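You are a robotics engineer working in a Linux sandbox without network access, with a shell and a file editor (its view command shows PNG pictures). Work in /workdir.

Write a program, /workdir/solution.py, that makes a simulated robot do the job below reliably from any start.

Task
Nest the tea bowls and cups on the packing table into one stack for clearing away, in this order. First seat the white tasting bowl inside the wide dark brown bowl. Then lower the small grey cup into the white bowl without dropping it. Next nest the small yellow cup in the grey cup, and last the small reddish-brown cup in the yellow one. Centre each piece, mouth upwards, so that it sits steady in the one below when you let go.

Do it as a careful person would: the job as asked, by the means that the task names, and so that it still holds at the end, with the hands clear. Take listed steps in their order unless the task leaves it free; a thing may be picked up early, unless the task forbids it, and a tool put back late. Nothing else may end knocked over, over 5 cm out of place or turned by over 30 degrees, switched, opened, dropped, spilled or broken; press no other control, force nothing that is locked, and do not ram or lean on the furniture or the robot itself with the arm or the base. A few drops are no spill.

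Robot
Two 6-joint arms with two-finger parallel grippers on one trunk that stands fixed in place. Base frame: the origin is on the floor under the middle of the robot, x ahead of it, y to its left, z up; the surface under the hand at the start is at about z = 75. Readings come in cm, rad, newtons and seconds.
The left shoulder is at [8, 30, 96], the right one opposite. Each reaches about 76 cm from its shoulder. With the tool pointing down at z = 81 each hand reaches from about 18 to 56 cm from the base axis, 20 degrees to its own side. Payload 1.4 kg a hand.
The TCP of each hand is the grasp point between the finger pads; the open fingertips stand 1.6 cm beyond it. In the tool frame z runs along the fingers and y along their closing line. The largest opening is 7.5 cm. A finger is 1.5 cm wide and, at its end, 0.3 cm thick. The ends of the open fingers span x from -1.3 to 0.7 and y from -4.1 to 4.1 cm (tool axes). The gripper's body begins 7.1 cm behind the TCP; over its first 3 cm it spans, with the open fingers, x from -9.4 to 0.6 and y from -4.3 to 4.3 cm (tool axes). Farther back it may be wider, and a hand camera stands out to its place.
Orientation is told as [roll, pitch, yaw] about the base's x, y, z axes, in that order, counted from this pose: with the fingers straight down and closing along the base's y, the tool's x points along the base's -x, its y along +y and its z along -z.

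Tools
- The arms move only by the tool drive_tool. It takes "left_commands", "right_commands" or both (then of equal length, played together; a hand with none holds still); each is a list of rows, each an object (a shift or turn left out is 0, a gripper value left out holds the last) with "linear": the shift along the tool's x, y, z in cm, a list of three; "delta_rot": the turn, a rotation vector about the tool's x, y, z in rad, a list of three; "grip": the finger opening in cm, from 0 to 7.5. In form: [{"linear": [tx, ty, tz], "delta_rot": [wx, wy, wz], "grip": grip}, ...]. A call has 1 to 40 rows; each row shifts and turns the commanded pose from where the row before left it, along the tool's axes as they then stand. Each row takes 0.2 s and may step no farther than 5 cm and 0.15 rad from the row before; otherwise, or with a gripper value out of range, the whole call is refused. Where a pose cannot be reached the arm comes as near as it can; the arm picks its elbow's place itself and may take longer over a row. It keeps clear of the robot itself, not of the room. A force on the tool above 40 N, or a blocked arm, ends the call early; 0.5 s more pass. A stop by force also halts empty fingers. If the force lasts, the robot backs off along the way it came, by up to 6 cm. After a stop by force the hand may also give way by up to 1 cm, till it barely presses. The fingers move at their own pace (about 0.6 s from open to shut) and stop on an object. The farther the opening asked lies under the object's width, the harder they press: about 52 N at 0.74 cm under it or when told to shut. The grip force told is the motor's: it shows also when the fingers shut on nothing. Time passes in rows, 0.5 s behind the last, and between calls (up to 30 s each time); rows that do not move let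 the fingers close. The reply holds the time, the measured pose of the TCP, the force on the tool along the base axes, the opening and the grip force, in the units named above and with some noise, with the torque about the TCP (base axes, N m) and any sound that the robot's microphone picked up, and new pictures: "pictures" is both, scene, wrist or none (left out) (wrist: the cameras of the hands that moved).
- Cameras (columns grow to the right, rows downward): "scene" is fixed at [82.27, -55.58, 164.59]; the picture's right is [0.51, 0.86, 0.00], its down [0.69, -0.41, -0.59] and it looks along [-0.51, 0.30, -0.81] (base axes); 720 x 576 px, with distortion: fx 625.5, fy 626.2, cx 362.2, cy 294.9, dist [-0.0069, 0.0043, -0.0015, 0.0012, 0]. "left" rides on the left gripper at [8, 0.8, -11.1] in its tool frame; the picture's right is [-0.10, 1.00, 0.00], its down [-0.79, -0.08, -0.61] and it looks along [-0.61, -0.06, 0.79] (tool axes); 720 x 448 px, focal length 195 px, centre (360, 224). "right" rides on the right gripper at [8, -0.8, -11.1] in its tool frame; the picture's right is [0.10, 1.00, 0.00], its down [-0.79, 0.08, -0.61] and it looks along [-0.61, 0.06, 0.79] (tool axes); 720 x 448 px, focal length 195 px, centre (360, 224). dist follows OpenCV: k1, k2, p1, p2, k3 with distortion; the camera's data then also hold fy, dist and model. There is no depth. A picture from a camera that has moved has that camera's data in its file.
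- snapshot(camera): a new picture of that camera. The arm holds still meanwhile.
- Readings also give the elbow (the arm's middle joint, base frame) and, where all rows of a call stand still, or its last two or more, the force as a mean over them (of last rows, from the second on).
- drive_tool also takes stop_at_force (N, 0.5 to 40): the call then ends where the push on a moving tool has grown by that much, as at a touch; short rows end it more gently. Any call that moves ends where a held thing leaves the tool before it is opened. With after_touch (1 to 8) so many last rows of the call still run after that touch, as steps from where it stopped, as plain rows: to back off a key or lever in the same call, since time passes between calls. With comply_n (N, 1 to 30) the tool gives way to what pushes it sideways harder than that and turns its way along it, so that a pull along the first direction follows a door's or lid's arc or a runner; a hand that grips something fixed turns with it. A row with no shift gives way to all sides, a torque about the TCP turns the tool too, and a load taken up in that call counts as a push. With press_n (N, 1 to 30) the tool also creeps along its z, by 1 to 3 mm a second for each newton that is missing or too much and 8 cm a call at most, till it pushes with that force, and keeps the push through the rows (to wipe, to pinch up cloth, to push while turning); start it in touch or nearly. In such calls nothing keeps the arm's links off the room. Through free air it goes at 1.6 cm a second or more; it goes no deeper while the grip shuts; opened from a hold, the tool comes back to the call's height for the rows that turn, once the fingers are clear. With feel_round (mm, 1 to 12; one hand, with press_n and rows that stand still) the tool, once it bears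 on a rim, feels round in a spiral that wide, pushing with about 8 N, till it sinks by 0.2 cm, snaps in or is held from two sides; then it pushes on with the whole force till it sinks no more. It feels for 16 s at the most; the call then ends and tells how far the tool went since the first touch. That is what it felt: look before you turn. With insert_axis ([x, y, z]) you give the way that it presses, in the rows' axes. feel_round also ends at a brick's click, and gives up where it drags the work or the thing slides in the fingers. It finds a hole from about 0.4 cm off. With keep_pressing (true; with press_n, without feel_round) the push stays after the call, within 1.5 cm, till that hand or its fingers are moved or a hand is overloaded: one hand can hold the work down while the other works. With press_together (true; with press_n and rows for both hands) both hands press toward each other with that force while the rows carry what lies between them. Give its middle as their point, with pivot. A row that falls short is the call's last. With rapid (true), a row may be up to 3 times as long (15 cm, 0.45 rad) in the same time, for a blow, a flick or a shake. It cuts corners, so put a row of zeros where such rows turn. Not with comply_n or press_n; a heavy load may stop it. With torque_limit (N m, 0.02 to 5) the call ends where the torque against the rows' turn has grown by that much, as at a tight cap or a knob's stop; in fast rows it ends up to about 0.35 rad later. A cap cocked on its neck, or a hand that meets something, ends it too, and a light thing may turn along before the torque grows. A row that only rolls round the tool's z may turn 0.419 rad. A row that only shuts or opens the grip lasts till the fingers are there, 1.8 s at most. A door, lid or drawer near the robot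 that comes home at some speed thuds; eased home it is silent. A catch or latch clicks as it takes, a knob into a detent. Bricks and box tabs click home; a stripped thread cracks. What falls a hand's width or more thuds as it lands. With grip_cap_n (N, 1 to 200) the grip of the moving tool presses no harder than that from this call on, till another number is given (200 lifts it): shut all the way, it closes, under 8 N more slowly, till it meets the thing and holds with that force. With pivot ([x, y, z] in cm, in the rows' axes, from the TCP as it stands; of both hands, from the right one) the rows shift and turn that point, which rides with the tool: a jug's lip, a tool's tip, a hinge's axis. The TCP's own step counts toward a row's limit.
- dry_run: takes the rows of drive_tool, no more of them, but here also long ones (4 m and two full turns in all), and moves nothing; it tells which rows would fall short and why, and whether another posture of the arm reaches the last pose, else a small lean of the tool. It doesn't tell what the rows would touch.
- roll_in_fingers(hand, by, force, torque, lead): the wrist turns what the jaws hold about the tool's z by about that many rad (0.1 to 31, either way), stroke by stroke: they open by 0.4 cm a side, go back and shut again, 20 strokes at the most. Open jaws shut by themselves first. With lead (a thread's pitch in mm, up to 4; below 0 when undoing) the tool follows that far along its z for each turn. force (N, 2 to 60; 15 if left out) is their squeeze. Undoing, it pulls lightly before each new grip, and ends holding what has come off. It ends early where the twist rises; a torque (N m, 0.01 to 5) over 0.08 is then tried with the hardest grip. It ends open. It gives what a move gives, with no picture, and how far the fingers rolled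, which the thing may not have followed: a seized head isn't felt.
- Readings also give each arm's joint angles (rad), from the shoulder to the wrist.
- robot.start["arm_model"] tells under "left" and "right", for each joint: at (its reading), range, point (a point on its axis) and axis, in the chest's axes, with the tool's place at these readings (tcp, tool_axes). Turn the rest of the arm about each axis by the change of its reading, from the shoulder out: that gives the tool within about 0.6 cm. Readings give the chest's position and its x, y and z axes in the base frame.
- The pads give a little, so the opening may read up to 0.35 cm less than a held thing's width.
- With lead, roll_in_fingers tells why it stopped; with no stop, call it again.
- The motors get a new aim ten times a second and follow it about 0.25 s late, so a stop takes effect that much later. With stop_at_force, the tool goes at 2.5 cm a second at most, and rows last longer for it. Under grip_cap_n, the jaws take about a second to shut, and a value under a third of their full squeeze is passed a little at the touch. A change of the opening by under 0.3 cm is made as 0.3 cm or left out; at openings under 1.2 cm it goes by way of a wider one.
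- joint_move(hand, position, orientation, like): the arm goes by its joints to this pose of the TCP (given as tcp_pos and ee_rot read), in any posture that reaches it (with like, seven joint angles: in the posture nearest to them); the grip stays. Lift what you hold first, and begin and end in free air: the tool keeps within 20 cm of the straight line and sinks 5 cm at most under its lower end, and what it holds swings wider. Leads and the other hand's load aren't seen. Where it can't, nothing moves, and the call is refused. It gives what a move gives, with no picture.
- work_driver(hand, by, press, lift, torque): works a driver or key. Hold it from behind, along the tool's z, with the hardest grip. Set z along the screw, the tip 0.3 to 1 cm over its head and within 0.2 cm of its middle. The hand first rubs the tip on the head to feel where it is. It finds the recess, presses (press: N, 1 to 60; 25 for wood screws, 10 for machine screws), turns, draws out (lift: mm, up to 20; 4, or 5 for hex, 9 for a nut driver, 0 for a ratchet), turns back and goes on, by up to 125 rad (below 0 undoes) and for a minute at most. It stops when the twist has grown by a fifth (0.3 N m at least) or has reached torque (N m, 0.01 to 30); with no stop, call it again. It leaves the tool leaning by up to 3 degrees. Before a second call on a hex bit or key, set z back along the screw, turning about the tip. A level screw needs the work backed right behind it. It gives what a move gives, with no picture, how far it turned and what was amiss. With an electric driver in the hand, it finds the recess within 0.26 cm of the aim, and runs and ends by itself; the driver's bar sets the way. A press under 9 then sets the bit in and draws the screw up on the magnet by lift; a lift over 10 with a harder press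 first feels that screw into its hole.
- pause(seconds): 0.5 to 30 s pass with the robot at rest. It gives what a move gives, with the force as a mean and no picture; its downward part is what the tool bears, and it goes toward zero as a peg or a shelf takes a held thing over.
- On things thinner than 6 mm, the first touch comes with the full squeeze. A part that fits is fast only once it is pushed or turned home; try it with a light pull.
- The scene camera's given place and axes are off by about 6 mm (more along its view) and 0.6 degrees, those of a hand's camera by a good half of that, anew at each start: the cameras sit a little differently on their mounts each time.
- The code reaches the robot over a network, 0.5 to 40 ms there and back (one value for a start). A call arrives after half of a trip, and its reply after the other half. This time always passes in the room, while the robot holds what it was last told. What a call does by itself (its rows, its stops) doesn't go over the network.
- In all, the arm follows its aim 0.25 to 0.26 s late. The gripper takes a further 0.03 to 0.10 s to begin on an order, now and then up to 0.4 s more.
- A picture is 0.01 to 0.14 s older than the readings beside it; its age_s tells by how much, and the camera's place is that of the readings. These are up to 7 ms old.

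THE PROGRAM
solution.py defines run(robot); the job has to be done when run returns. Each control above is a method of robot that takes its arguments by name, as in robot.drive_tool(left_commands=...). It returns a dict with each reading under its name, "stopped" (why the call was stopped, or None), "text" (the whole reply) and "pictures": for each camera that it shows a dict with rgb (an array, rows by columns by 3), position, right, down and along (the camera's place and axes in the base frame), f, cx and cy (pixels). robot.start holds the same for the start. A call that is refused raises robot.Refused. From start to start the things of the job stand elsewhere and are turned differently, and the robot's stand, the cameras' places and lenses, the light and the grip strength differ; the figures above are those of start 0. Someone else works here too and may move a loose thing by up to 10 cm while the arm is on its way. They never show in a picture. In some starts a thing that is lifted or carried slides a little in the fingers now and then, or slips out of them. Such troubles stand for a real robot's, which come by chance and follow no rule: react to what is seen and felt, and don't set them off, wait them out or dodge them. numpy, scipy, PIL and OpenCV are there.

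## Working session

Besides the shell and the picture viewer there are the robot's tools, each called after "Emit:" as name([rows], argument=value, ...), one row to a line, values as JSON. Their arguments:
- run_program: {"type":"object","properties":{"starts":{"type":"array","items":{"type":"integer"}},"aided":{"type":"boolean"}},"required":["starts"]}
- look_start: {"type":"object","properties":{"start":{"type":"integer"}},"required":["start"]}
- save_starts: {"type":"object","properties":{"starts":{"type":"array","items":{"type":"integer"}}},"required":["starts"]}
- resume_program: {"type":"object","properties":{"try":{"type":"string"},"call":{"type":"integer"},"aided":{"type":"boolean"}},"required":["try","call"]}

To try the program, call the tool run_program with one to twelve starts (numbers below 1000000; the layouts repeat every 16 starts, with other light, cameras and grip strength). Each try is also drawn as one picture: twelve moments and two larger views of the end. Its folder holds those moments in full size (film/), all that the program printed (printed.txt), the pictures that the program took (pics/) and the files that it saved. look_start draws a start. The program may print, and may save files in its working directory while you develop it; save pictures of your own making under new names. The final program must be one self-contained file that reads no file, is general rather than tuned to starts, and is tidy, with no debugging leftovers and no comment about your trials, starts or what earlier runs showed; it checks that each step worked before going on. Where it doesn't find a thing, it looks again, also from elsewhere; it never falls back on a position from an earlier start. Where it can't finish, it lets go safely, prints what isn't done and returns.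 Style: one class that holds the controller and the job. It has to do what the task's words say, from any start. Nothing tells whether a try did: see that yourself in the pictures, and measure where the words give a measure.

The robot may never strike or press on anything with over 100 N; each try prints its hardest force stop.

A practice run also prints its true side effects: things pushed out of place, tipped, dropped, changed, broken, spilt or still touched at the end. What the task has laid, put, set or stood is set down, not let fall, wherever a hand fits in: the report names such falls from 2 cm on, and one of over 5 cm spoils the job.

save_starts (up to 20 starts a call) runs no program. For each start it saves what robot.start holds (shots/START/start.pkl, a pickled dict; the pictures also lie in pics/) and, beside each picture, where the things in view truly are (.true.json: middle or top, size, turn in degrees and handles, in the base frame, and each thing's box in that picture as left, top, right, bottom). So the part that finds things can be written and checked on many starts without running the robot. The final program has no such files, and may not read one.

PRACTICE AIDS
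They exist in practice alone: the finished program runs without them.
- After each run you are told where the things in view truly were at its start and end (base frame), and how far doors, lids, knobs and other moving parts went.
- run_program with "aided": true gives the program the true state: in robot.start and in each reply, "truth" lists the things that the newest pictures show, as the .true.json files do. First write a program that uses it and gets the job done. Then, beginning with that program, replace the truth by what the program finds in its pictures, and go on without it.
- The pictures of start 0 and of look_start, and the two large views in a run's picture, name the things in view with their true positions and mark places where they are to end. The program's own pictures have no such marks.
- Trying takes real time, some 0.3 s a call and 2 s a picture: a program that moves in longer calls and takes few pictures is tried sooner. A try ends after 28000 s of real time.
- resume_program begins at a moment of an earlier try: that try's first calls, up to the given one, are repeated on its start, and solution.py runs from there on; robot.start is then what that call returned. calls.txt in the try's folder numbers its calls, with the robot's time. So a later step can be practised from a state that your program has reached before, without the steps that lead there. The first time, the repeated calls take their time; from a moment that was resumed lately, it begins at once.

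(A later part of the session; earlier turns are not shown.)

```bash
cd /workdir; cat -n dev/main.py | sed -n 1,380p
```

```text
     1	"""Nests the tea bowls and cups into one stack with the right arm.
     2	
     3	Every piece is held from inside: the fingers enter its mouth and spread against the wall, so
     4	nothing has to fit between it and its neighbours or the piece that it goes into. The pieces are
     5	found by their glaze and their round rims, and the hand camera measures them at each approach.
     6	Lengths are in cm, angles in rad.
     7	"""
     8	from types import SimpleNamespace
     9	
    10	import cv2
    11	import numpy as np
    12	from scipy.optimize import minimize
    13	from scipy.spatial.transform import Rotation
    14	
    15	UP = np.array([0.0, 0.0, 1.0])
    16	TOOL_DOWN = np.diag([-1.0, 1.0, -1.0])
    17	FINGERTIPS = np.array([-0.05, 0.0, 1.6])    # middle between the fingertips, tool frame
    18	TABLE_Z = 75.0
    19	CLEAR_Z = 84.5                              # what travels stays above the tea things
    20	WORK_MIDDLE, WORK_SPAN = np.array([50.0, -32.0]), 40.0
    21	GRIP_LEAN = np.radians(17)                  # at this lean the wedge-shaped fingers stand upright
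    22	MAX_LEAN = np.radians(36)
    23	JOINT_LAG = np.array([3, 11, 0, 5, 3, 1, 3]) / 1000     # how far friction keeps a joint behind
    24	
    25	# radius, lip: of the rim's centre line and of the rim's own section. seat: how far the foot comes
    26	# to lie below the rim's centre line of the piece beneath. enter, holds, spread: finger openings.
    27	# Tones are log brightness, log red/green and log blue/green, less those of the table.
    28	CUP = dict(radius=2.78, lip=0.22, height=3.4, foot=1.9, depth=1.35, enter=1.6, holds=(2.6, 4.8),
    29	           spread=5.2)
    30	PIECES = {
    31	    "brown": SimpleNamespace(label="brown bowl", radius=6.6, lip=0.2, height=6.2, foot=4.0,
    32	                             lip_tone=(-1.0, 0.19, -0.03), inner_tone=(-1.0, 0.18, 0.01)),
    33	    "white": SimpleNamespace(label="white bowl", radius=3.75, lip=0.3, height=4.7, foot=2.6,
    34	                             depth=1.6, enter=3.2, holds=(4.3, 6.6), spread=7.0, seat=5.25,
    35	                             lip_tone=(0.25, -0.08, 0.145), inner_tone=(-0.2, -0.05, 0.105)),
    36	    "grey": SimpleNamespace(label="grey cup", seat=3.85, **CUP,
    37	                            lip_tone=(0.0, -0.09, 0.165), inner_tone=(-0.52, -0.115, 0.195)),
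    38	    "yellow": SimpleNamespace(label="yellow cup", seat=1.15, **CUP,
    39	                              lip_tone=(0.05, -0.05, -0.01), inner_tone=(-0.4, -0.035, -0.085)),
    40	    "red": SimpleNamespace(label="reddish-brown cup", seat=1.15, **CUP,
    41	                           lip_tone=(-0.55, 0.31, -0.015), inner_tone=(-1.3, 0.5, -0.115)),
    42	}
    43	ORDER = ["brown", "white", "grey", "yellow", "red"]
    44	
    45	# Sections of a finger: distance from its tip, front edge, back edge, thickness.
    46	FINGER = [(0.0, 0.53, -0.62, 0.27), (2.5, 0.73, -2.6, 0.55), (6.0, 1.0, -5.5, 2.0),
    47	          (6.1, 1.0, -9.5, 2.4), (9.0, 1.0, -9.5, 2.4)]
    48	
    49	
    50	def turn(vector):
    51	    return cv2.Rodrigues(np.asarray(vector, float))[0]
    52	
    53	
    54	def turn_of(matrix):
    55	    return Rotation.from_matrix(matrix).as_rotvec()
    56	
    57	
    58	def unit(vectors):
    59	    return vectors / np.linalg.norm(vectors, axis=-1, keepdims=True)
    60	
    61	
    62	def tilt(normal):
    63	    return np.arccos(np.clip(normal[2], -1, 1))
    64	
    65	
    66	def align(source, target):
    67	    """The smallest turn that takes one unit vector into another."""
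    68	    axis = np.cross(source, target)
    69	    size = np.linalg.norm(axis)
    70	    return turn(axis * np.arctan2(size, source @ target) / max(size, 1e-9))
    71	
    72	
    73	def apart(a, b):
    74	    """Level distance between two points."""
    75	    return np.linalg.norm((a - b)[:2])
    76	
    77	
    78	def spokes(normal, count):
    79	    """Unit vectors all round an axis."""
    80	    first = unit(np.cross([0, 1.0, 0], normal))
    81	    angle = np.arange(count) * 2 * np.pi / count
    82	    return np.outer(np.cos(angle), first) + np.outer(np.sin(angle), np.cross(normal, first))
    83	
    84	
    85	def project(view, points):
    86	    local = (points - view.place) @ view.axes
    87	    depth = np.maximum(local[..., 2], 0.5)
    88	    x, y = local[..., 0] / depth, local[..., 1] / depth
    89	    if view.dist is not None:
    90	        k1, k2, p1, p2, k3 = view.dist
    91	        r2 = np.minimum(x * x + y * y, 1.0)
    92	        gain = 1 + r2 * (k1 + r2 * (k2 + r2 * k3))
    93	        x, y = (x * gain + 2 * p1 * x * y + p2 * (r2 + 2 * x * x),
    94	                y * gain + p1 * (r2 + 2 * y * y) + 2 * p2 * x * y)
    95	    return np.stack([x, y], -1) * view.focal + view.middle
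    96	
    97	
    98	def sample(image, pixels, how=cv2.INTER_LINEAR):
    99	    pixels = pixels.astype(np.float32)
   100	    return cv2.remap(image, pixels[..., 0], pixels[..., 1], how)
   101	
   102	
   103	class Nester:
   104	    def __init__(self, robot):
   105	        self.robot = robot
   106	        model, chest = robot.start["arm_model"]["right"], np.array(robot.start["chest position"])
   107	        self.model_joints, self.joint_ranges = np.array(model["at"]), np.array(model["range"])
   108	        self.joint_points, self.joint_axes = model["point"] + chest, np.array(model["axis"])
   109	        self.model_tcp = model["tcp"] + chest
   110	        self.model_tool = Rotation.from_matrix(np.array(model["tool_axes"]).T).as_matrix()
   111	        self.read(robot.start)
   112	        self.aim = self.tcp, self.tool
   113	        self.leads = np.array([-JOINT_LAG, JOINT_LAG])
   114	        picture = robot.start["pictures"]["right"]
   115	        self.mount_axes = self.tool.T @ self.camera_axes(picture)
   116	        self.mount = self.mount_told = self.tool.T @ (picture["position"] - self.tcp)
   117	        self.sag, self.sag_doubt = np.zeros(3), 0.08
   118	        self.rims = {}      # where each piece was last seen
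   119	        self.load = None    # the held piece: its name, and its rim's centre and normal in the tool
   120	        self.nested = ORDER[:1]
   121	
   122	    # ------------------------------------------------------------------ pictures
   123	
   124	    def make_view(self, picture, place=None, axes=None):
   125	        """A picture with its camera, its colours and a mask of the usable pixels."""
   126	        rgb = picture["rgb"].astype(np.float32)
   127	        lab = cv2.cvtColor(rgb / 255, cv2.COLOR_RGB2Lab) * np.float32([1, 1.5, 1.5])
   128	        log = np.log(cv2.GaussianBlur(rgb, (0, 0), 0.6) + 8)
   129	        mask = np.zeros(rgb.shape[:2], np.uint8)
   130	        mask[3:-3, 3:-3] = 255
   131	        return SimpleNamespace(
   132	            place=np.array(picture["position"]) if place is None else place,
   133	            axes=self.camera_axes(picture) if axes is None else axes,
   134	            focal=np.array([picture["f"], picture.get("fy", picture["f"])]),
   135	            middle=np.array([picture["cx"], picture["cy"]]), dist=picture.get("dist"),
   136	            lab=cv2.GaussianBlur(lab, (0, 0), 0.6), mask=mask, rgb=rgb,
   137	            tone=np.dstack([log.mean(2), log[..., 0] - log[..., 1], log[..., 2] - log[..., 1]]))
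   138	
   139	    @staticmethod
   140	    def camera_axes(picture):
   141	        return np.array([picture["right"], picture["down"], picture["along"]]).T
   142	
   143	    @staticmethod
   144	    def hide(view, points):
   145	        """Takes the outline of a convex body out of the usable pixels."""
   146	        pixels = np.clip(project(view, points), -3000, 3000).round().astype(np.int32)
   147	        hull = cv2.convexHull(pixels)
   148	        cv2.fillConvexPoly(view.mask, hull, 0)
   149	        cv2.polylines(view.mask, [hull], True, 0, 5)
   150	
   151	    @staticmethod
   152	    def balance(view):
   153	        """Makes the tones relative to the table's, which takes out light and colour cast."""
   154	        x, y = np.meshgrid(np.arange(-15, 15, 0.5), np.arange(-30, 30, 0.5))
   155	        pixels = project(view, np.dstack([x, y, 0 * x]) + np.r_[WORK_MIDDLE, TABLE_Z])
   156	        tones = sample(view.tone, pixels)[sample(view.mask, pixels) > 250]
   157	        if len(tones) > 50:
   158	            tones = tones[tones[:, 0] >= np.percentile(tones[:, 0], 40)]
   159	            tones = tones[tones[:, 2] <= np.percentile(tones[:, 2], 75)]
   160	            view.tone -= np.median(tones, 0)
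   161	
   162	    def scene_view(self, picture):
   163	        view = self.make_view(picture)
   164	        self.balance(view)
   165	        return view
   166	
   167	    def hand_view(self, picture):
   168	        """A hand camera's view, with its true mounting and the arm's sag allowed for."""
   169	        tool = Rotation.from_matrix(self.camera_axes(picture) @ self.mount_axes.T).as_matrix()
   170	        tcp = picture["position"] - tool @ self.mount_told
   171	        tool = self.sag_at(tcp) @ tool
   172	        view = self.make_view(picture, tcp + tool @ self.mount, tool @ self.mount_axes)
   173	        view.tcp, view.tool = tcp, tool
   174	        bodies = [[[x, y, z] for x in (0.7, -9.5) for y in (-5.5, 5.5) for z in (-6.8, -14)]]
   175	        for side in (-1, 1):
   176	            for sections in zip(FINGER, FINGER[1:]):
   177	                bodies.append([[x, side * (self.opening / 2 + y), FINGERTIPS[2] - u]
   178	                               for u, front, back, thick in sections
   179	                               for x in (front, back) for y in (0, thick)])
   180	        for body in bodies:
   181	            self.hide(view, tcp + np.array(body) @ tool.T)
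   182	        self.balance(view)
   183	        return view
   184	
   185	    def snapshot(self, camera):
   186	        return self.robot.snapshot(camera=camera)["pictures"][camera]
   187	
   188	    def look(self):
   189	        return self.hand_view(self.snapshot("right"))
   190	
   191	    def calibrate(self, pictures):
   192	        """Finds where the hand camera sits from the dark fingers' outline in these pictures."""
   193	        bright = np.max([picture["rgb"].max(2) for picture in pictures], 0).astype(np.float32)
   194	        bright = cv2.GaussianBlur(bright, (0, 0), 0.6)
   195	        camera = self.make_view(pictures[0], self.mount_told, self.mount_axes)
   196	        u = np.linspace(0.4, 2.4, 12)
   197	        front, back, thick = (np.interp(u, np.array(FINGER)[:, 0], column)
   198	                              for column in np.array(FINGER).T[1:])
   199	        half, tip = self.opening / 2, FINGERTIPS[2]
   200	        points, outward = [], []
   201	        for side in (-1, 1):
   202	            inside = project(camera, np.array([0, side * (half + 0.1), 0.2]))
   203	            end = [[FINGER[0][1], side * (half + y), tip] for y in np.linspace(0.08, 0.19, 4)]
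   204	            for edge in (np.c_[front, side * (half + thick), tip - u],
   205	                         np.c_[back, np.full(len(u), side * half), tip - u], np.array(end)):
   206	                pixels = project(camera, edge)
   207	                across = unit(pixels[-1] - pixels[0])[::-1] * [1, -1]
   208	                points += list(edge)
   209	                outward += [across * np.sign(across @ (pixels.mean(0) - inside))] * len(edge)
   210	        points, outward = np.array(points), np.array(outward)
   211	
   212	        def cost(shift, width):
   213	            pixels = project(camera, points - self.mount_axes @ shift)
   214	            pairs = np.stack([pixels - width * outward, pixels + width * outward], 1)
   215	            return -np.diff(sample(bright, pairs, cv2.INTER_CUBIC)).mean() / 150
   216	
   217	        steps = np.arange(-1, 1.01, 0.1)
   218	        shift = min((np.array([a, b, c]) for a in steps for b in steps for c in steps[::5]),
   219	                    key=lambda s: cost(s, 2))
   220	        for width in (1.5, 0.7):
   221	            simplex = shift + np.vstack([np.zeros(3), np.diag([0.05, 0.05, 0.2])])
   222	            shift = minimize(cost, shift, args=(width,), method="Nelder-Mead",
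   223	                             options=dict(initial_simplex=simplex, xatol=0.003, fatol=1e-4)).x
   224	        self.mount = self.mount_told + self.mount_axes @ shift
   225	
   226	    # ------------------------------------------------------------------ rims
   227	
   228	    @staticmethod
   229	    def tone_error(tones, wanted, shade=0.0):
   230	        """How unlike the wanted tone these are; they may be darker by shade."""
   231	        error = tones - np.array(wanted)
   232	        error[..., 0] -= np.clip(error[..., 0], -shade, 0)
   233	        return ((error / ([0.3, 0.04, 0.04] + 0.13 * np.abs(wanted))) ** 2).sum(-1)
   234	
   235	    @staticmethod
   236	    def lip_rings(piece):
   237	        """Radii just inside the lip, on it and just outside it."""
   238	        return piece.radius + np.array([-piece.lip - 0.25, 0, piece.lip + 0.2])
   239	
   240	    @staticmethod
   241	    def lip_contrast(name, inside, on, outside):
   242	        """A pale lip stands out on both sides; the dark bowl's does so only from its background."""
   243	        inward, outward = (on - inside)[..., 0], outside - on
   244	        if name == "brown":
   245	            return np.tanh(np.maximum(outward[..., 0], 0) / 20) - np.tanh(abs(inward) / 20)
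   246	        return np.tanh(np.linalg.norm(outward, axis=-1) / 20) + np.tanh(inward / 12)
   247	
   248	    def candidates(self, view, name, centre, normal, span):
   249	        """Places in the rim's plane where a lip of the piece's size and colours shows, best first."""
   250	        piece, cell = PIECES[name], 0.1 if span < 8 else 0.2
   251	        margin, half = int((piece.radius + 1) / cell), int(span / cell)
   252	        steps = np.arange(-half - margin, half + margin + 1) * cell
   253	        first, second = spokes(normal, 4)[:2]
   254	        plane = centre + steps[:, None, None] * first + steps[None, :, None] * second
   255	        pixels = project(view, plane)
   256	        seen, lab, tones = (sample(image, pixels) for image in (view.mask, view.lab, view.tone))
   257	        lip, inner = (np.exp(-self.tone_error(tones, wanted) / 2)
   258	                      for wanted in (piece.lip_tone, piece.inner_tone))
   259	
   260	        def at(image, offset):
   261	            i, j = margin + np.round(offset / cell).astype(int)
   262	            return image[i:i + 2 * half + 1, j:j + 2 * half + 1]
   263	
   264	        score, count = 0.0, 0.0
   265	        for out in spokes(normal, 36) @ np.array([first, second]).T:
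   266	            on = piece.radius * out
   267	            contrast = self.lip_contrast(name, *(at(lab, r * out) for r in self.lip_rings(piece)))
   268	            usable = at(seen, on) > 250
   269	            score = score + usable * (contrast + 0.5 * at(lip, on) + 0.5 * at(inner, 0.7 * on))
   270	            count = count + usable
   271	        score = (score / np.maximum(count, 18)).astype(np.float32)
   272	        peaks = (score == cv2.dilate(score, np.ones((7, 7), np.uint8))) & (score > 0.4)
   273	        return at(plane, np.zeros(2))[peaks][np.argsort(-score[peaks])]
   274	
   275	    @staticmethod
   276	    def lip_outline(view, piece, centre, normal):
   277	        """Pixels of a rim's outer edge, then of its inner edge, and how far each lies at the back."""
   278	        out = spokes(normal, 90)
   279	        line = centre + piece.radius * out
   280	        ray = unit(line - view.place)
   281	        across = unit(np.cross(np.cross(normal, out), ray))
   282	        across *= piece.lip * np.sign((across * out).sum(1))[:, None]
   283	        backward = np.arctan2((ray * out).sum(1), -ray @ normal)
   284	        return project(view, np.vstack([line + across, line - across])), backward
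   285	
   286	    def fit_rim(self, view, name, guess, centre, normal, doubt):
   287	        """Fits a rim, from a guess on, to its outer edge at the back and its inner one in front.
   288	
   289	        centre and normal are what is expected; doubt is how far it may differ from them
   290	        (sideways, in height, in tilt).
   291	        """
   292	        piece, state = PIECES[name], np.r_[guess - centre, 0, 0]
   293	        prior = np.diag(1 / np.array(doubt)[[0, 0, 1, 2, 2]] ** 2)
   294	
   295	        def pose(x):
   296	            return centre + x[:3], turn([x[3], x[4], 0]) @ normal
   297	
   298	        for width in (5, 4, 3, 2.5, 2, 2):
   299	            pixels, backward = self.lip_outline(view, piece, *pose(state))
   300	            count = len(backward)
   301	            loops = pixels.reshape(2, count, 2)
   302	            along = unit((np.roll(loops, -1, 1) - np.roll(loops, 1, 1)).reshape(-1, 2) + 1e-9)
   303	            out = along[:, ::-1] * [1, -1]
   304	            out *= np.sign(((pixels - pixels.mean(0)) * out).sum(1))[:, None]
   305	            steps = np.arange(-width - 1, width + 1.01, 0.25)
   306	            line = pixels[:, None] + steps[:, None] * out[:, None]
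   307	            profile = np.mean([sample(view.lab, line + k * along[:, None], cv2.INTER_CUBIC)
   308	                               for k in (-1.2, 0, 1.2)], 0)
   309	            change, steps = profile[:, 4:] - profile[:, :-4], steps[3:-3]
   310	            edge = np.linalg.norm(change, axis=2)
   311	            if name == "brown":
   312	                use = np.r_[backward > 0, 0.5 * (backward < -0.15)]
   313	            else:
   314	                edge[count:] = np.maximum(change[count:, :, 0], 0)
   315	                use = np.r_[np.where(backward > -0.2, 1, 0.15), backward < -0.15]
   316	            whole = max(use.sum(), 1)
   317	            use = use * (sample(view.mask, pixels[:, None])[:, 0] > 250)
   318	            peak = (edge[:, 1:-1] >= edge[:, :-2]) & (edge[:, 1:-1] > edge[:, 2:])
   319	            best = np.argmax(np.sqrt(edge[:, 1:-1]) * peak * np.exp(-0.72 * (steps / width) ** 2), 1)
   320	            rows = np.arange(2 * count)
   321	            a, b, c = (edge[rows, best + k] for k in range(3))
   322	            offset = steps[best] + 0.125 * np.clip((c - a) / np.maximum(2 * b - a - c, 1e-6), -1, 1)
   323	            weight = use * peak[rows, best] * np.tanh(b / 4) ** 2
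   324	            slope = np.array([
   325	                ((self.lip_outline(view, piece, *pose(state + 1e-3 * d))[0] - pixels) * out).sum(1)
   326	                for d in np.eye(5)]).T / 1e-3
   327	            step = np.zeros(5)
   328	            for scale in width / np.array([2, 3, 5, 5]):
   329	                robust = weight / (1 + ((offset - slope @ step) / scale) ** 2) ** 2
   330	                step = np.linalg.solve(slope.T @ (slope * robust[:, None]) + prior,
   331	                                       slope.T @ (robust * offset) - prior @ state)
   332	            state += step
   333	        agreeing = (weight * (abs(offset - slope @ step) < 0.7)).sum()
   334	        found, axis = pose(state)
   335	        return SimpleNamespace(centre=found, normal=axis, seen=use.sum() / whole,
   336	                               match=agreeing / max(use.sum(), 1), surprise=state @ prior @ state)
   337	
   338	    def rate(self, view, name, rim, shade):
   339	        """Adds to a fitted rim how sure it is the piece's, and its rank among other fits."""
   340	        piece = PIECES[name]
   341	        radii = np.r_[self.lip_rings(piece), piece.radius * np.array([0.55, 0.65, 0.75])]
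   342	        pixels = project(view, rim.centre + radii[:, None, None] * spokes(rim.normal, 72))
   343	        seen, tones = sample(view.mask, pixels) > 250, sample(view.tone, pixels)
   344	        rim.quality = rim.rank = 0.0
   345	        if rim.seen > 0.25 and seen[1].sum() > 8 and seen[3:].sum() > 8:
   346	            glaze = (self.tone_error(np.median(tones[1][seen[1]], 0), piece.lip_tone, shade)
   347	                     + self.tone_error(np.median(tones[3:][seen[3:]], 0), piece.inner_tone, shade))
   348	            contrast = self.lip_contrast(name, *sample(view.lab, pixels[:3]))[seen[1]].mean()
   349	            rim.quality = rim.match - 0.03 * glaze
   350	            rim.rank = (rim.quality + 0.5 * contrast) * rim.seen ** 0.3 - 0.01 * rim.surprise
   351	        return rim
   352	
   353	    def detect(self, view, name, centre, doubt, normal=UP):
   354	        """The piece's rim near where it is expected, or None."""
   355	        span, height_doubt = max(doubt[0], 0.5), doubt[1]
   356	        tracking = span <= 2    # then the piece is under the hand, in its shadow
   357	        middles = [centre] if tracking else self.candidates(view, name, centre, normal, span)[:4]
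   358	        guesses = [centre] if tracking else []
   359	        for middle in middles:
   360	            ray = unit(middle - view.place)
   361	            for height in (0, -height_doubt, height_doubt):
   362	                shifted = middle + height * ray / min(ray @ normal, -0.3)
   363	                guesses += list(self.candidates(view, name, shifted, normal, min(span, 2))[:2])
   364	        shade, least = (0.8, 0.42) if tracking else (0.0, 0.5)
   365	        rims = [self.rate(view, name, self.fit_rim(view, name, guess, centre, normal, doubt), shade)
   366	                for guess in guesses]
   367	        self.last_rims = rims
   368	        return max((rim for rim in rims if rim.quality > least), key=lambda r: r.rank, default=None)
   369	
   370	    # ------------------------------------------------------------------ arm
   371	
   372	    def read(self, reply):
   373	        self.tcp = np.array(reply["right_tcp_pos"])
   374	        self.tool = Rotation.from_euler("xyz", reply["right_ee_rot"]).as_matrix() @ TOOL_DOWN
   375	        self.joints = np.array(reply["right_joint angles"])
   376	        self.opening = reply["right_opening"]
   377	
   378	    def heading(self, point):
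   379	        """The turn about the vertical that takes the arm's plane through a point."""
   380	        x, y = (point - self.joint_points[0])[:2]
```

```bash
cd /workdir; cat -n dev/main.py | sed -n 380,760p; cat dev/trace.py; cat dev/summ.py
```

```text
   380	        x, y = (point - self.joint_points[0])[:2]
   381	        return turn(UP * np.arctan2(y, x))
   382	
   383	    def sag_at(self, tcp):
   384	        """The turn from the tool as it reads to the tool as it truly hangs."""
   385	        return turn(self.heading(tcp) @ self.sag)
   386	
   387	    def in_room(self, point):
   388	        """Where a point of the tool frame now is."""
   389	        return self.tcp + self.sag_at(self.tcp) @ self.tool @ point
   390	
   391	    def forward(self, joints):
   392	        """The TCP, the tool's axes and the Jacobian (turns weighted by a 20 cm lever)."""
   393	        rotation, shift, lines = np.eye(3), np.zeros(3), []
   394	        for axis, point, angle in zip(self.joint_axes, self.joint_points, joints - self.model_joints):
   395	            lines.append((rotation @ axis, rotation @ point + shift))
   396	            step = turn(axis * angle)
   397	            shift, rotation = shift + rotation @ (point - step @ point), rotation @ step
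   398	        tcp = rotation @ self.model_tcp + shift
   399	        axes, points = np.array(lines).transpose(1, 0, 2)
   400	        return tcp, rotation @ self.model_tool, np.vstack([np.cross(axes, tcp - points).T, 20 * axes.T])
   401	
   402	    def posture(self, tcp, tool):
   403	        """The joints' angles for a pose, with the elbow bent and all off their stops, or None."""
   404	        low, high = (self.joint_ranges + [0.05, -0.05]).T
   405	        low[3] = 0.45
   406	        joints = self.joints
   407	        for _ in range(40):
   408	            place, axes, jacobian = self.forward(joints)
   409	            error = np.r_[tcp - place, 20 * turn_of(tool @ axes.T)]
   410	            if np.linalg.norm(error) < 0.01:
   411	                return joints
   412	            step = np.linalg.solve(jacobian.T @ jacobian + 0.2 * np.eye(7), jacobian.T @ error)
   413	            joints = np.clip(joints + step / max(1, abs(step).max() / 0.4), low, high)
   414	        return None
   415	
   416	    def carried(self):
   417	        """The point and the axis that are steered, in the tool frame: the load's or the fingers'."""
   418	        if self.load:
   419	            return self.load.centre, self.load.normal
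   420	        return FINGERTIPS, np.array([-np.sin(GRIP_LEAN), 0, -np.cos(GRIP_LEAN)])
   421	
   422	    def posture_for(self, target, direction=UP):
   423	        """The posture that puts what is steered on a target, leaning out if reach asks for it."""
   424	        point, axis = self.carried()
   425	        heading = self.heading(target)
   426	        wanted = align(heading @ TOOL_DOWN @ axis, direction) @ heading @ TOOL_DOWN
   427	        for lean in np.arange(0, MAX_LEAN, 0.015):
   428	            tool = turn(-lean * heading[:, 1]) @ wanted
   429	            tcp = target - tool @ point
   430	            joints = self.posture(tcp, self.sag_at(tcp).T @ tool)
   431	            if joints is not None and tilt(-tool[:, 2]) < MAX_LEAN + tilt(direction):
   432	                return joints
   433	        raise RuntimeError("the place is out of the arm's reach")
   434	
   435	    def rows_to(self, tcp, tool, pace=None):
   436	        """Rows that take the aim straight to a pose: gently at up to pace cm a row, or at once."""
   437	        start, axes = self.aim
   438	        self.aim = tcp, tool
   439	        shift, twist = tcp - start, turn_of(axes.T @ tool)
   440	        cautious = 1 + int(max(np.linalg.norm(shift) / 4, np.linalg.norm(twist) / 0.1))
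   441	        shares = np.ones(cautious)
   442	        if pace:
   443	            length = max(np.linalg.norm(shift), np.linalg.norm(twist) * pace / 0.1, 1e-6)
   444	            shares = np.zeros(0)
   445	            while shares.sum() < length:
   446	                count = np.arange(len(shares) + 1)
   447	                shares = np.minimum(np.minimum(0.5 * 2.0 ** count, 0.15 * 2.5 ** count[::-1]), pace)
   448	        shares /= shares.sum()
   449	        return [{"linear": ((axes @ turn(twist * done)).T @ shift * share).tolist(),
   450	                 "delta_rot": (twist * share).tolist()}
   451	                for share, done in zip(shares, np.cumsum(shares) - shares)]
   452	
   453	    def drive(self, rows):
   454	        """Plays rows, and tells whether they ran to their end."""
   455	        for first in range(0, len(rows), 40):
   456	            reply = self.robot.drive_tool(right_commands=rows[first:first + 40])
   457	            self.read(reply)
   458	            if reply["stopped"] or any("out of reach" in key for key in reply):
   459	                self.aim = self.tcp, self.tool
   460	                return False
   461	        return True
   462	
   463	    def set_grip(self, opening):
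   464	        self.read(self.robot.drive_tool(right_commands=[{"grip": opening}]))
   465	
   466	    def joint_way(self, joints, tcp, tool):
   467	        """How the joints turn, in a posture, on the straight way from here to a pose."""
   468	        way = np.r_[tcp - self.tcp, 20 * turn_of(tool @ self.tool.T)]
   469	        return np.linalg.pinv(self.forward(joints)[2], 1e-6) @ way
   470	
   471	    def led(self, joints, way):
   472	        """The aim that brings the joints to a posture when they come to it this way."""
   473	        share = (1 + np.tanh(way / 0.002)) / 2
   474	        return self.forward(joints + (1 - share) * self.leads[0] + share * self.leads[1])[:2]
   475	
   476	    def move(self, target, direction=UP, pace=1.0, grip=None):
   477	        """Takes what is steered straight to a target.
   478	
   479	        Friction keeps each joint short of its aim, so the aim leads it, by an amount that is
   480	        learned for each of its two ways. The first row only takes up that slack.
   481	        """
   482	        joints = self.posture_for(target, direction)
   483	        pose = self.forward(joints)[:2]
   484	        first, last = self.joint_way(self.joints, *pose), self.joint_way(joints, *pose)
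   485	        rows = self.rows_to(*self.led(self.joints, first))
   486	        rows += self.rows_to(*self.led(joints, last), pace)
   487	        if grip is not None:
   488	            rows[0]["grip"] = grip
   489	        if not self.drive(rows):
   490	            return False
   491	        telling = (first * last > 0) & (abs(last) > 0.004)
   492	        miss = np.clip(self.joint_way(joints, *pose), -0.01, 0.01)
   493	        self.leads[(last > 0).astype(int), np.arange(7)] += 0.6 * telling * miss
   494	        return True
   495	
   496	    def travel_height(self):
   497	        """The height of what is steered at which it clears the things on the table."""
   498	        return CLEAR_Z + (PIECES[self.load.name].height if self.load else 1.5)
   499	
   500	    def rise(self):
   501	        point = self.in_room(self.carried()[0])
   502	        if point[2] > self.travel_height() - 0.6:
   503	            return True
   504	        return self.move(np.r_[point[:2], self.travel_height()], pace=1.2)
   505	
   506	    def travel(self, place, grip=None):
   507	        """Goes up, then across to above a place."""
   508	        return self.rise() and self.move(np.r_[place[:2], self.travel_height()],
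   509	                                         pace=2.0 if self.load else 3.0, grip=grip)
   510	
   511	    # ------------------------------------------------------------------ finding the pieces
   512	
   513	    @staticmethod
   514	    def rim_height(name):
   515	        """The height of a piece's rim when it stands on the table."""
   516	        return TABLE_Z + PIECES[name].height - PIECES[name].lip
   517	
   518	    def sweep(self, view, name):
   519	        """Looks for a piece all over the table in one view and notes where it is."""
   520	        heights = [self.rims[name].centre[2]] if name in self.rims else []
   521	        if not heights or (name not in self.nested and abs(heights[0] - self.rim_height(name)) > 0.6):
   522	            heights.append(self.rim_height(name))
   523	        for height in heights:
   524	            rim = self.detect(view, name, np.r_[WORK_MIDDLE, height], (WORK_SPAN, 0.5, 0.04))
   525	            if rim:
   526	                self.rims[name] = SimpleNamespace(centre=np.r_[rim.centre[:2], height], normal=UP)
   527	                return True
   528	        return False
   529	
   530	    def search(self, name):
   531	        """Looks for a piece with both cameras, from here and then from other places."""
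   532	        for offset in (None, (-6, -14), (-6, 14), (4, 0), (-12, 0)):
   533	            if offset:
   534	                self.travel(np.r_[WORK_MIDDLE + offset, 0])
   535	            view = self.look()
   536	            if self.load:
   537	                self.hide_load(view)
   538	            if self.sweep(view, name) or self.sweep(self.scene_view(self.snapshot("scene")), name):
   539	                return
   540	        raise RuntimeError(f"the {PIECES[name].label} is not to be seen")
   541	
   542	    def measure(self, view, name, span, height_doubt):
   543	        """Measures a piece near where it was last seen; one on the table also shows the arm's sag."""
   544	        last = self.rims[name]
   545	        level = last.normal[2] == 1 and abs(last.centre[2] - self.rim_height(name)) < 0.7
   546	        level = level and name not in self.nested[1:]
   547	        doubt = span, height_doubt, self.sag_doubt if level else 0.03
   548	        rim = self.detect(view, name, last.centre, doubt, last.normal)
   549	        if rim and level:
   550	            righting = align(rim.normal, UP)
   551	            self.sag = self.sag + self.heading(view.tcp).T @ turn_of(righting)
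   552	            self.sag_doubt = max(self.sag_doubt / 4, 0.012)
   553	            rim.centre, rim.normal = view.tcp + righting @ (rim.centre - view.tcp), UP
   554	        if rim:
   555	            self.rims[name] = rim
   556	        return rim
   557	
   558	    def hide_load(self, view):
   559	        piece = PIECES[self.load.name]
   560	        outer = piece.radius + piece.lip
   561	        profile = [(outer, piece.lip), (outer, -piece.lip), (0.9 * outer, -0.45 * piece.height),
   562	                   (0.72 * outer, -0.75 * piece.height), (piece.foot, piece.lip - piece.height)]
   563	        body = np.vstack([self.load.centre + radius * spokes(self.load.normal, 24)
   564	                          + height * self.load.normal for radius, height in profile])
   565	        self.hide(view, view.tcp + body @ view.tool.T)
   566	
   567	    def holding(self):
   568	        """Whether the spread fingers still bear on a wall; the load is forgotten if not."""
   569	        if self.load:
   570	            narrow, wide = PIECES[self.load.name].holds
   571	            if not narrow < self.opening < wide:
   572	                self.rims[self.load.name] = SimpleNamespace(
   573	                    centre=np.r_[self.in_room(self.load.centre)[:2], self.rim_height(self.load.name)],
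   574	                    normal=UP)
   575	                self.load = None
   576	        return self.load is not None
   577	
   578	    def look_past_load(self):
   579	        """A view for the piece beneath, after measuring in it how the load sits on the fingers."""
   580	        view, load = self.look(), self.load
   581	        depth = (load.centre - FINGERTIPS) @ load.normal
   582	        expected = view.tcp + view.tool @ (FINGERTIPS + depth * load.normal)
   583	        rim = self.detect(view, load.name, expected, (0.12, 0.4, 0.08), view.tool @ load.normal)
   584	        if rim:
   585	            load.centre, load.normal = view.tool.T @ (rim.centre - view.tcp), view.tool.T @ rim.normal
   586	        self.hide_load(view)
   587	        return view
   588	
   589	    # ------------------------------------------------------------------ the job
   590	
   591	    def prepare(self):
   592	        """Finds the pieces and calibrates the hand camera on the way to the first of them."""
   593	        pictures = self.robot.start["pictures"]
   594	        scene = self.scene_view(pictures["scene"])
   595	        for name in ORDER:
   596	            self.sweep(scene, name)
   597	        first = self.rims[ORDER[1]].centre if ORDER[1] in self.rims else np.r_[WORK_MIDDLE, 0]
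   598	        shots = [pictures["right"]]
   599	        self.move(np.r_[(first + self.tcp)[:2] / 2, CLEAR_Z + 8], pace=3.0)
   600	        shots.append(self.snapshot("right"))
   601	        self.travel(first)
   602	        self.calibrate(shots + [self.snapshot("right")])
   603	
   604	    def pick(self, name):
   605	        """One try at taking a piece from inside and lifting it."""
   606	        piece = PIECES[name]
   607	        if name not in self.rims:
   608	            self.search(name)
   609	        self.travel(self.rims[name].centre, piece.enter)
   610	        view = self.look()
   611	        rim = self.measure(view, name, 5.0, 0.5)
   612	        if not rim:
   613	            self.sweep(view, name) or self.search(name)
   614	            return False
   615	        if apart(rim.centre, self.in_room(FINGERTIPS)) > 1.5:
   616	            self.travel(rim.centre)
   617	        if not self.move(rim.centre + rim.normal * (piece.lip + 1.2), rim.normal, 1.5):
   618	            return False
   619	        rim = self.measure(self.look(), name, 1.0, 0.2)
   620	        if not rim or apart(rim.centre, self.in_room(FINGERTIPS)) > 1.5:
   621	            return False
   622	        inside = rim.centre + rim.normal * (piece.lip - piece.depth)
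   623	        if not self.move(inside, rim.normal, 0.6):
   624	            return False
   625	        for _ in range(2):
   626	            error = inside - self.in_room(FINGERTIPS)
   627	            if np.linalg.norm(error) > 0.25:
   628	                self.move(inside, rim.normal, 0.3)
   629	        if np.linalg.norm(inside - self.in_room(FINGERTIPS)) > 0.6:
   630	            return False
   631	        self.set_grip(piece.spread)
   632	        tool = self.sag_at(self.tcp) @ self.tool
   633	        self.load = SimpleNamespace(name=name, centre=tool.T @ (rim.centre - self.tcp),
   634	                                    normal=tool.T @ rim.normal)
   635	        if self.holding():
   636	            self.rise()
   637	        if not self.holding():
   638	            self.set_grip(piece.enter)
   639	        return self.holding()
   640	
   641	    def set_down(self, seat):
   642	        """Lowers the load's rim to about seat, then on until the piece is borne from below."""
   643	        if not self.move(seat + UP * 0.6, pace=0.6):
   644	            return False
   645	        lead = self.tcp[2] - self.aim[0][2]
   646	        while self.holding():
   647	            height = self.in_room(self.load.centre)[2] - seat[2]
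   648	            if self.tcp[2] - self.aim[0][2] > lead + 0.35 or height < -1.0:
   649	                return True
   650	            if not self.drive(self.rows_to(self.aim[0] - UP * 0.3, self.aim[1], 0.2)):
   651	                return False
   652	        return False
   653	
   654	    def place(self, name, base):
   655	        """One try at lowering the held piece into the one beneath and letting go."""
   656	        piece = PIECES[name]
   657	        if base not in self.rims:
   658	            self.search(base)
   659	        if not self.travel(self.rims[base].centre) or not self.holding():
   660	            return False
   661	        view = self.look_past_load()
   662	        below = self.measure(view, base, 5.0 if base == "brown" else 2.0, 0.3)
   663	        if not below:
   664	            self.sweep(view, base) or self.search(base)
   665	            return False
   666	        if apart(below.centre, self.in_room(self.load.centre)) > 1.5:
   667	            self.travel(below.centre)
   668	            return False
   669	        hang = piece.height - piece.lip
   670	        for foot in (1.2, -0.8 if piece.seat > 3 else None):
   671	            if foot is None:
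   672	                continue
   673	            if not self.move(below.centre + UP * (hang + foot)) or not self.holding():
   674	                return False
   675	            below = self.measure(self.look_past_load(), base, 1.0, 0.15)
   676	            if not below or apart(below.centre, self.in_room(self.load.centre)) > 1.2:
   677	                return False
   678	        if not self.set_down(below.centre + UP * (hang - piece.seat)):
   679	            return False
   680	        self.let_go()
   681	        return True
   682	
   683	    def let_go(self):
   684	        name, centre = self.load.name, self.in_room(self.load.centre)
   685	        self.rims[name] = SimpleNamespace(centre=centre, normal=UP)
   686	        self.load = None
   687	        self.set_grip(PIECES[name].enter)
   688	        self.rise()
   689	
   690	    def seated(self, name, base):
   691	        """Whether a piece sits centred, level and at the right depth in the one beneath."""
   692	        piece, below = PIECES[name], self.rims[base]
   693	        rim = self.detect(self.look(), name, self.rims[name].centre, (1.5, 0.4, 0.1))
   694	        if not rim:
   695	            return False
   696	        self.rims[name] = rim
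   697	        off, slant = apart(rim.centre, below.centre), np.degrees(tilt(rim.normal))
   698	        proud = rim.centre[2] - below.centre[2] - (piece.height - piece.lip - piece.seat)
   699	        print(f"{piece.label} in {PIECES[base].label}: {off:.1f} cm off centre, "
   700	              f"{proud:+.1f} cm above its seat, tilted {slant:.0f} degrees")
   701	        return off < 0.7 and abs(proud) < 0.6 and slant < 7
   702	
   703	    def nest(self, name, base):
   704	        for _ in range(12):
   705	            if not self.holding() and not self.pick(name):
   706	                continue
   707	            if self.place(name, base) and self.seated(name, base):
   708	                self.nested.append(name)
   709	                return
   710	        raise RuntimeError(f"the {PIECES[name].label} could not be seated")
   711	
   712	    def run(self):
   713	        try:
   714	            self.prepare()
   715	            for base, name in zip(ORDER, ORDER[1:]):
   716	                self.nest(name, base)
   717	        except (RuntimeError, self.robot.Refused) as trouble:
   718	            left = ", ".join(PIECES[name].label for name in ORDER if name not in self.nested)
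   719	            print(f"Stopped: {trouble}. Not nested: {left}.")
   720	        self.rise()
   721	        self.move(np.r_[WORK_MIDDLE - [15, 0], CLEAR_Z + 12], pace=3.0)
   722	
   723	
   724	def run(robot):
   725	    Nester(robot).run()


# ---- DEV TRACE ----
import pickle
np.set_printoptions(precision=2, suppress=True, linewidth=200)
class Traced(Nester):
    def __init__(s, robot):
        s.moves=[]; s.t=0; s.F=None; s.log=[]; s.truth=None; super().__init__(robot)
    def read(s, r):
        super().read(r); s.t=r['clock']; s.F=np.array(r['right_contact_force'])
        if r.get('stopped'): print('   !!STOPPED', r['stopped'])
        for k in r:
            if 'sound' in k or 'reach' in k or 'heard' in k: print('   !!',k,r[k])
    def snapshot(s, camera):
        r=s.robot.snapshot(camera=camera); s.truth=r.get('truth')
        if s.truth: print('   TRUE',[(t['name'][:5],t['centre'],t['tilt']) for t in s.truth if t['name'] in('slop bowl','tasting bowl','tea cup')])
        return r['pictures'][camera]
    def drive(s, rows):
        ok=super().drive(rows)
        print(f'  t={s.t:.1f} n={len(rows)} pt={s.in_room(s.carried()[0])} lag={s.tcp-s.aim[0]} lean={np.degrees(tilt(-(s.sag_at(s.tcp)@s.tool)[:,2])):.0f} F={s.F} op={s.opening}')
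        return ok
    def move(s, target, direction=UP, *a, **k):
        p0=s.in_room(s.carried()[0]); b=(s.joints,s.tcp,s.tool,s.posture_for(target,direction)); ok=super().move(target,direction,*a,**k); s.moves.append((b,s.aim,s.joints,s.tcp,s.tool,ok,s.load and s.load.name))
        print('      move',target-p0,'err',s.in_room(s.carried()[0])-target,'tilt',np.degrees((s.sag_at(s.tcp)@s.tool@s.carried()[1]-direction)[:2]).round(1),'L',(s.leads[:,[0,1,3,4,5,6]]*1000).round().astype(int).tolist()); return ok
    def set_grip(s, o, *a, **k):
        super().set_grip(o,*a,**k); print(f'  t={s.t:.1f} grip {o} -> {s.opening} pt={s.in_room(s.carried()[0])}')
    def calibrate(s, p):
        r=super().calibrate(p); print('mount',s.mount-s.mount_told,r); return r
    def detect(s, view, name, centre, doubt, normal=UP):
        rim=super().detect(view,name,centre,doubt,normal)
        if hasattr(view,'tcp') or s.t>0:
            v={k:x for k,x in vars(view).items() if k not in('lab','tone','rgb')}; v['mask']=cv2.imencode('.png',view.mask)[1]
            v['rgb']=cv2.imencode('.png',view.rgb.astype(np.uint8))[1]
            s.log.append((s.t,v,name,centre,doubt,normal,rim and dict(vars(rim)),s.truth))
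        if rim:
            h=f' tool={view.tool.T@(rim.centre-view.tcp)}' if hasattr(view,'tcp') and s.load and s.load.name==name else ''
            print(f'   #{len(s.log)-1} see {name} {rim.centre} d={rim.centre-centre if doubt[0]<9 else ""} n={np.degrees(rim.normal[:2]).round(1)} q={rim.quality:.2f} seen={rim.seen:.2f}{h} sag={np.degrees(s.sag[:2]).round(1)}')
        else: print(f'   #{len(s.log)-1} NONE {name} {centre} {doubt}',[(round(float(r.match),2),round(float(r.quality),2),round(float(r.seen),2)) for r in s.last_rims][:4])
        return rim
    def pick(s, *a): print('PICK',a); return super().pick(*a)
    def place(s, *a): print('PLACE',a); return super().place(*a)
def run(robot):
    s=Traced(robot)
    try: s.run()
    finally: pickle.dump(s.log,open('log.pkl','wb')); pickle.dump((s.moves,{k:v for k,v in robot.start.items()}),open('moves.pkl','wb'))
import sys,re,glob,numpy as np
np.set_printoptions(precision=2,suppress=True,linewidth=200)
E={'down':[],'up':[],'far':[]}
for d in sorted(sum([glob.glob(f'runs/{a}*') for a in sys.argv[1:]],[])):
    L=open(d+'/printed.txt').read().split('\n');print('==',d)
    for l in L:
        m=re.search(r'move \[(.*?)\] err \[(.*?)\] tilt \[(.*?)\]',l)
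        if m:
            mv,e,t=(np.array(g.split(),float) for g in m.groups())
            k='far' if np.linalg.norm(mv[:2])>2 else 'down' if mv[2]<0 else 'up';E[k].append(np.r_[e,t])
            if k=='down' and np.linalg.norm(e)>.45: print('   ',l[:90])
        if re.search(r'!!|NONE|off centre|Stopped|PICK|Error|Not ',l): print(l[:200])
for k,v in E.items():
    if v: print(k,len(v),'mean',np.mean(v,0),'sd',np.std(v,0),'max',np.abs(v).max(0))
```

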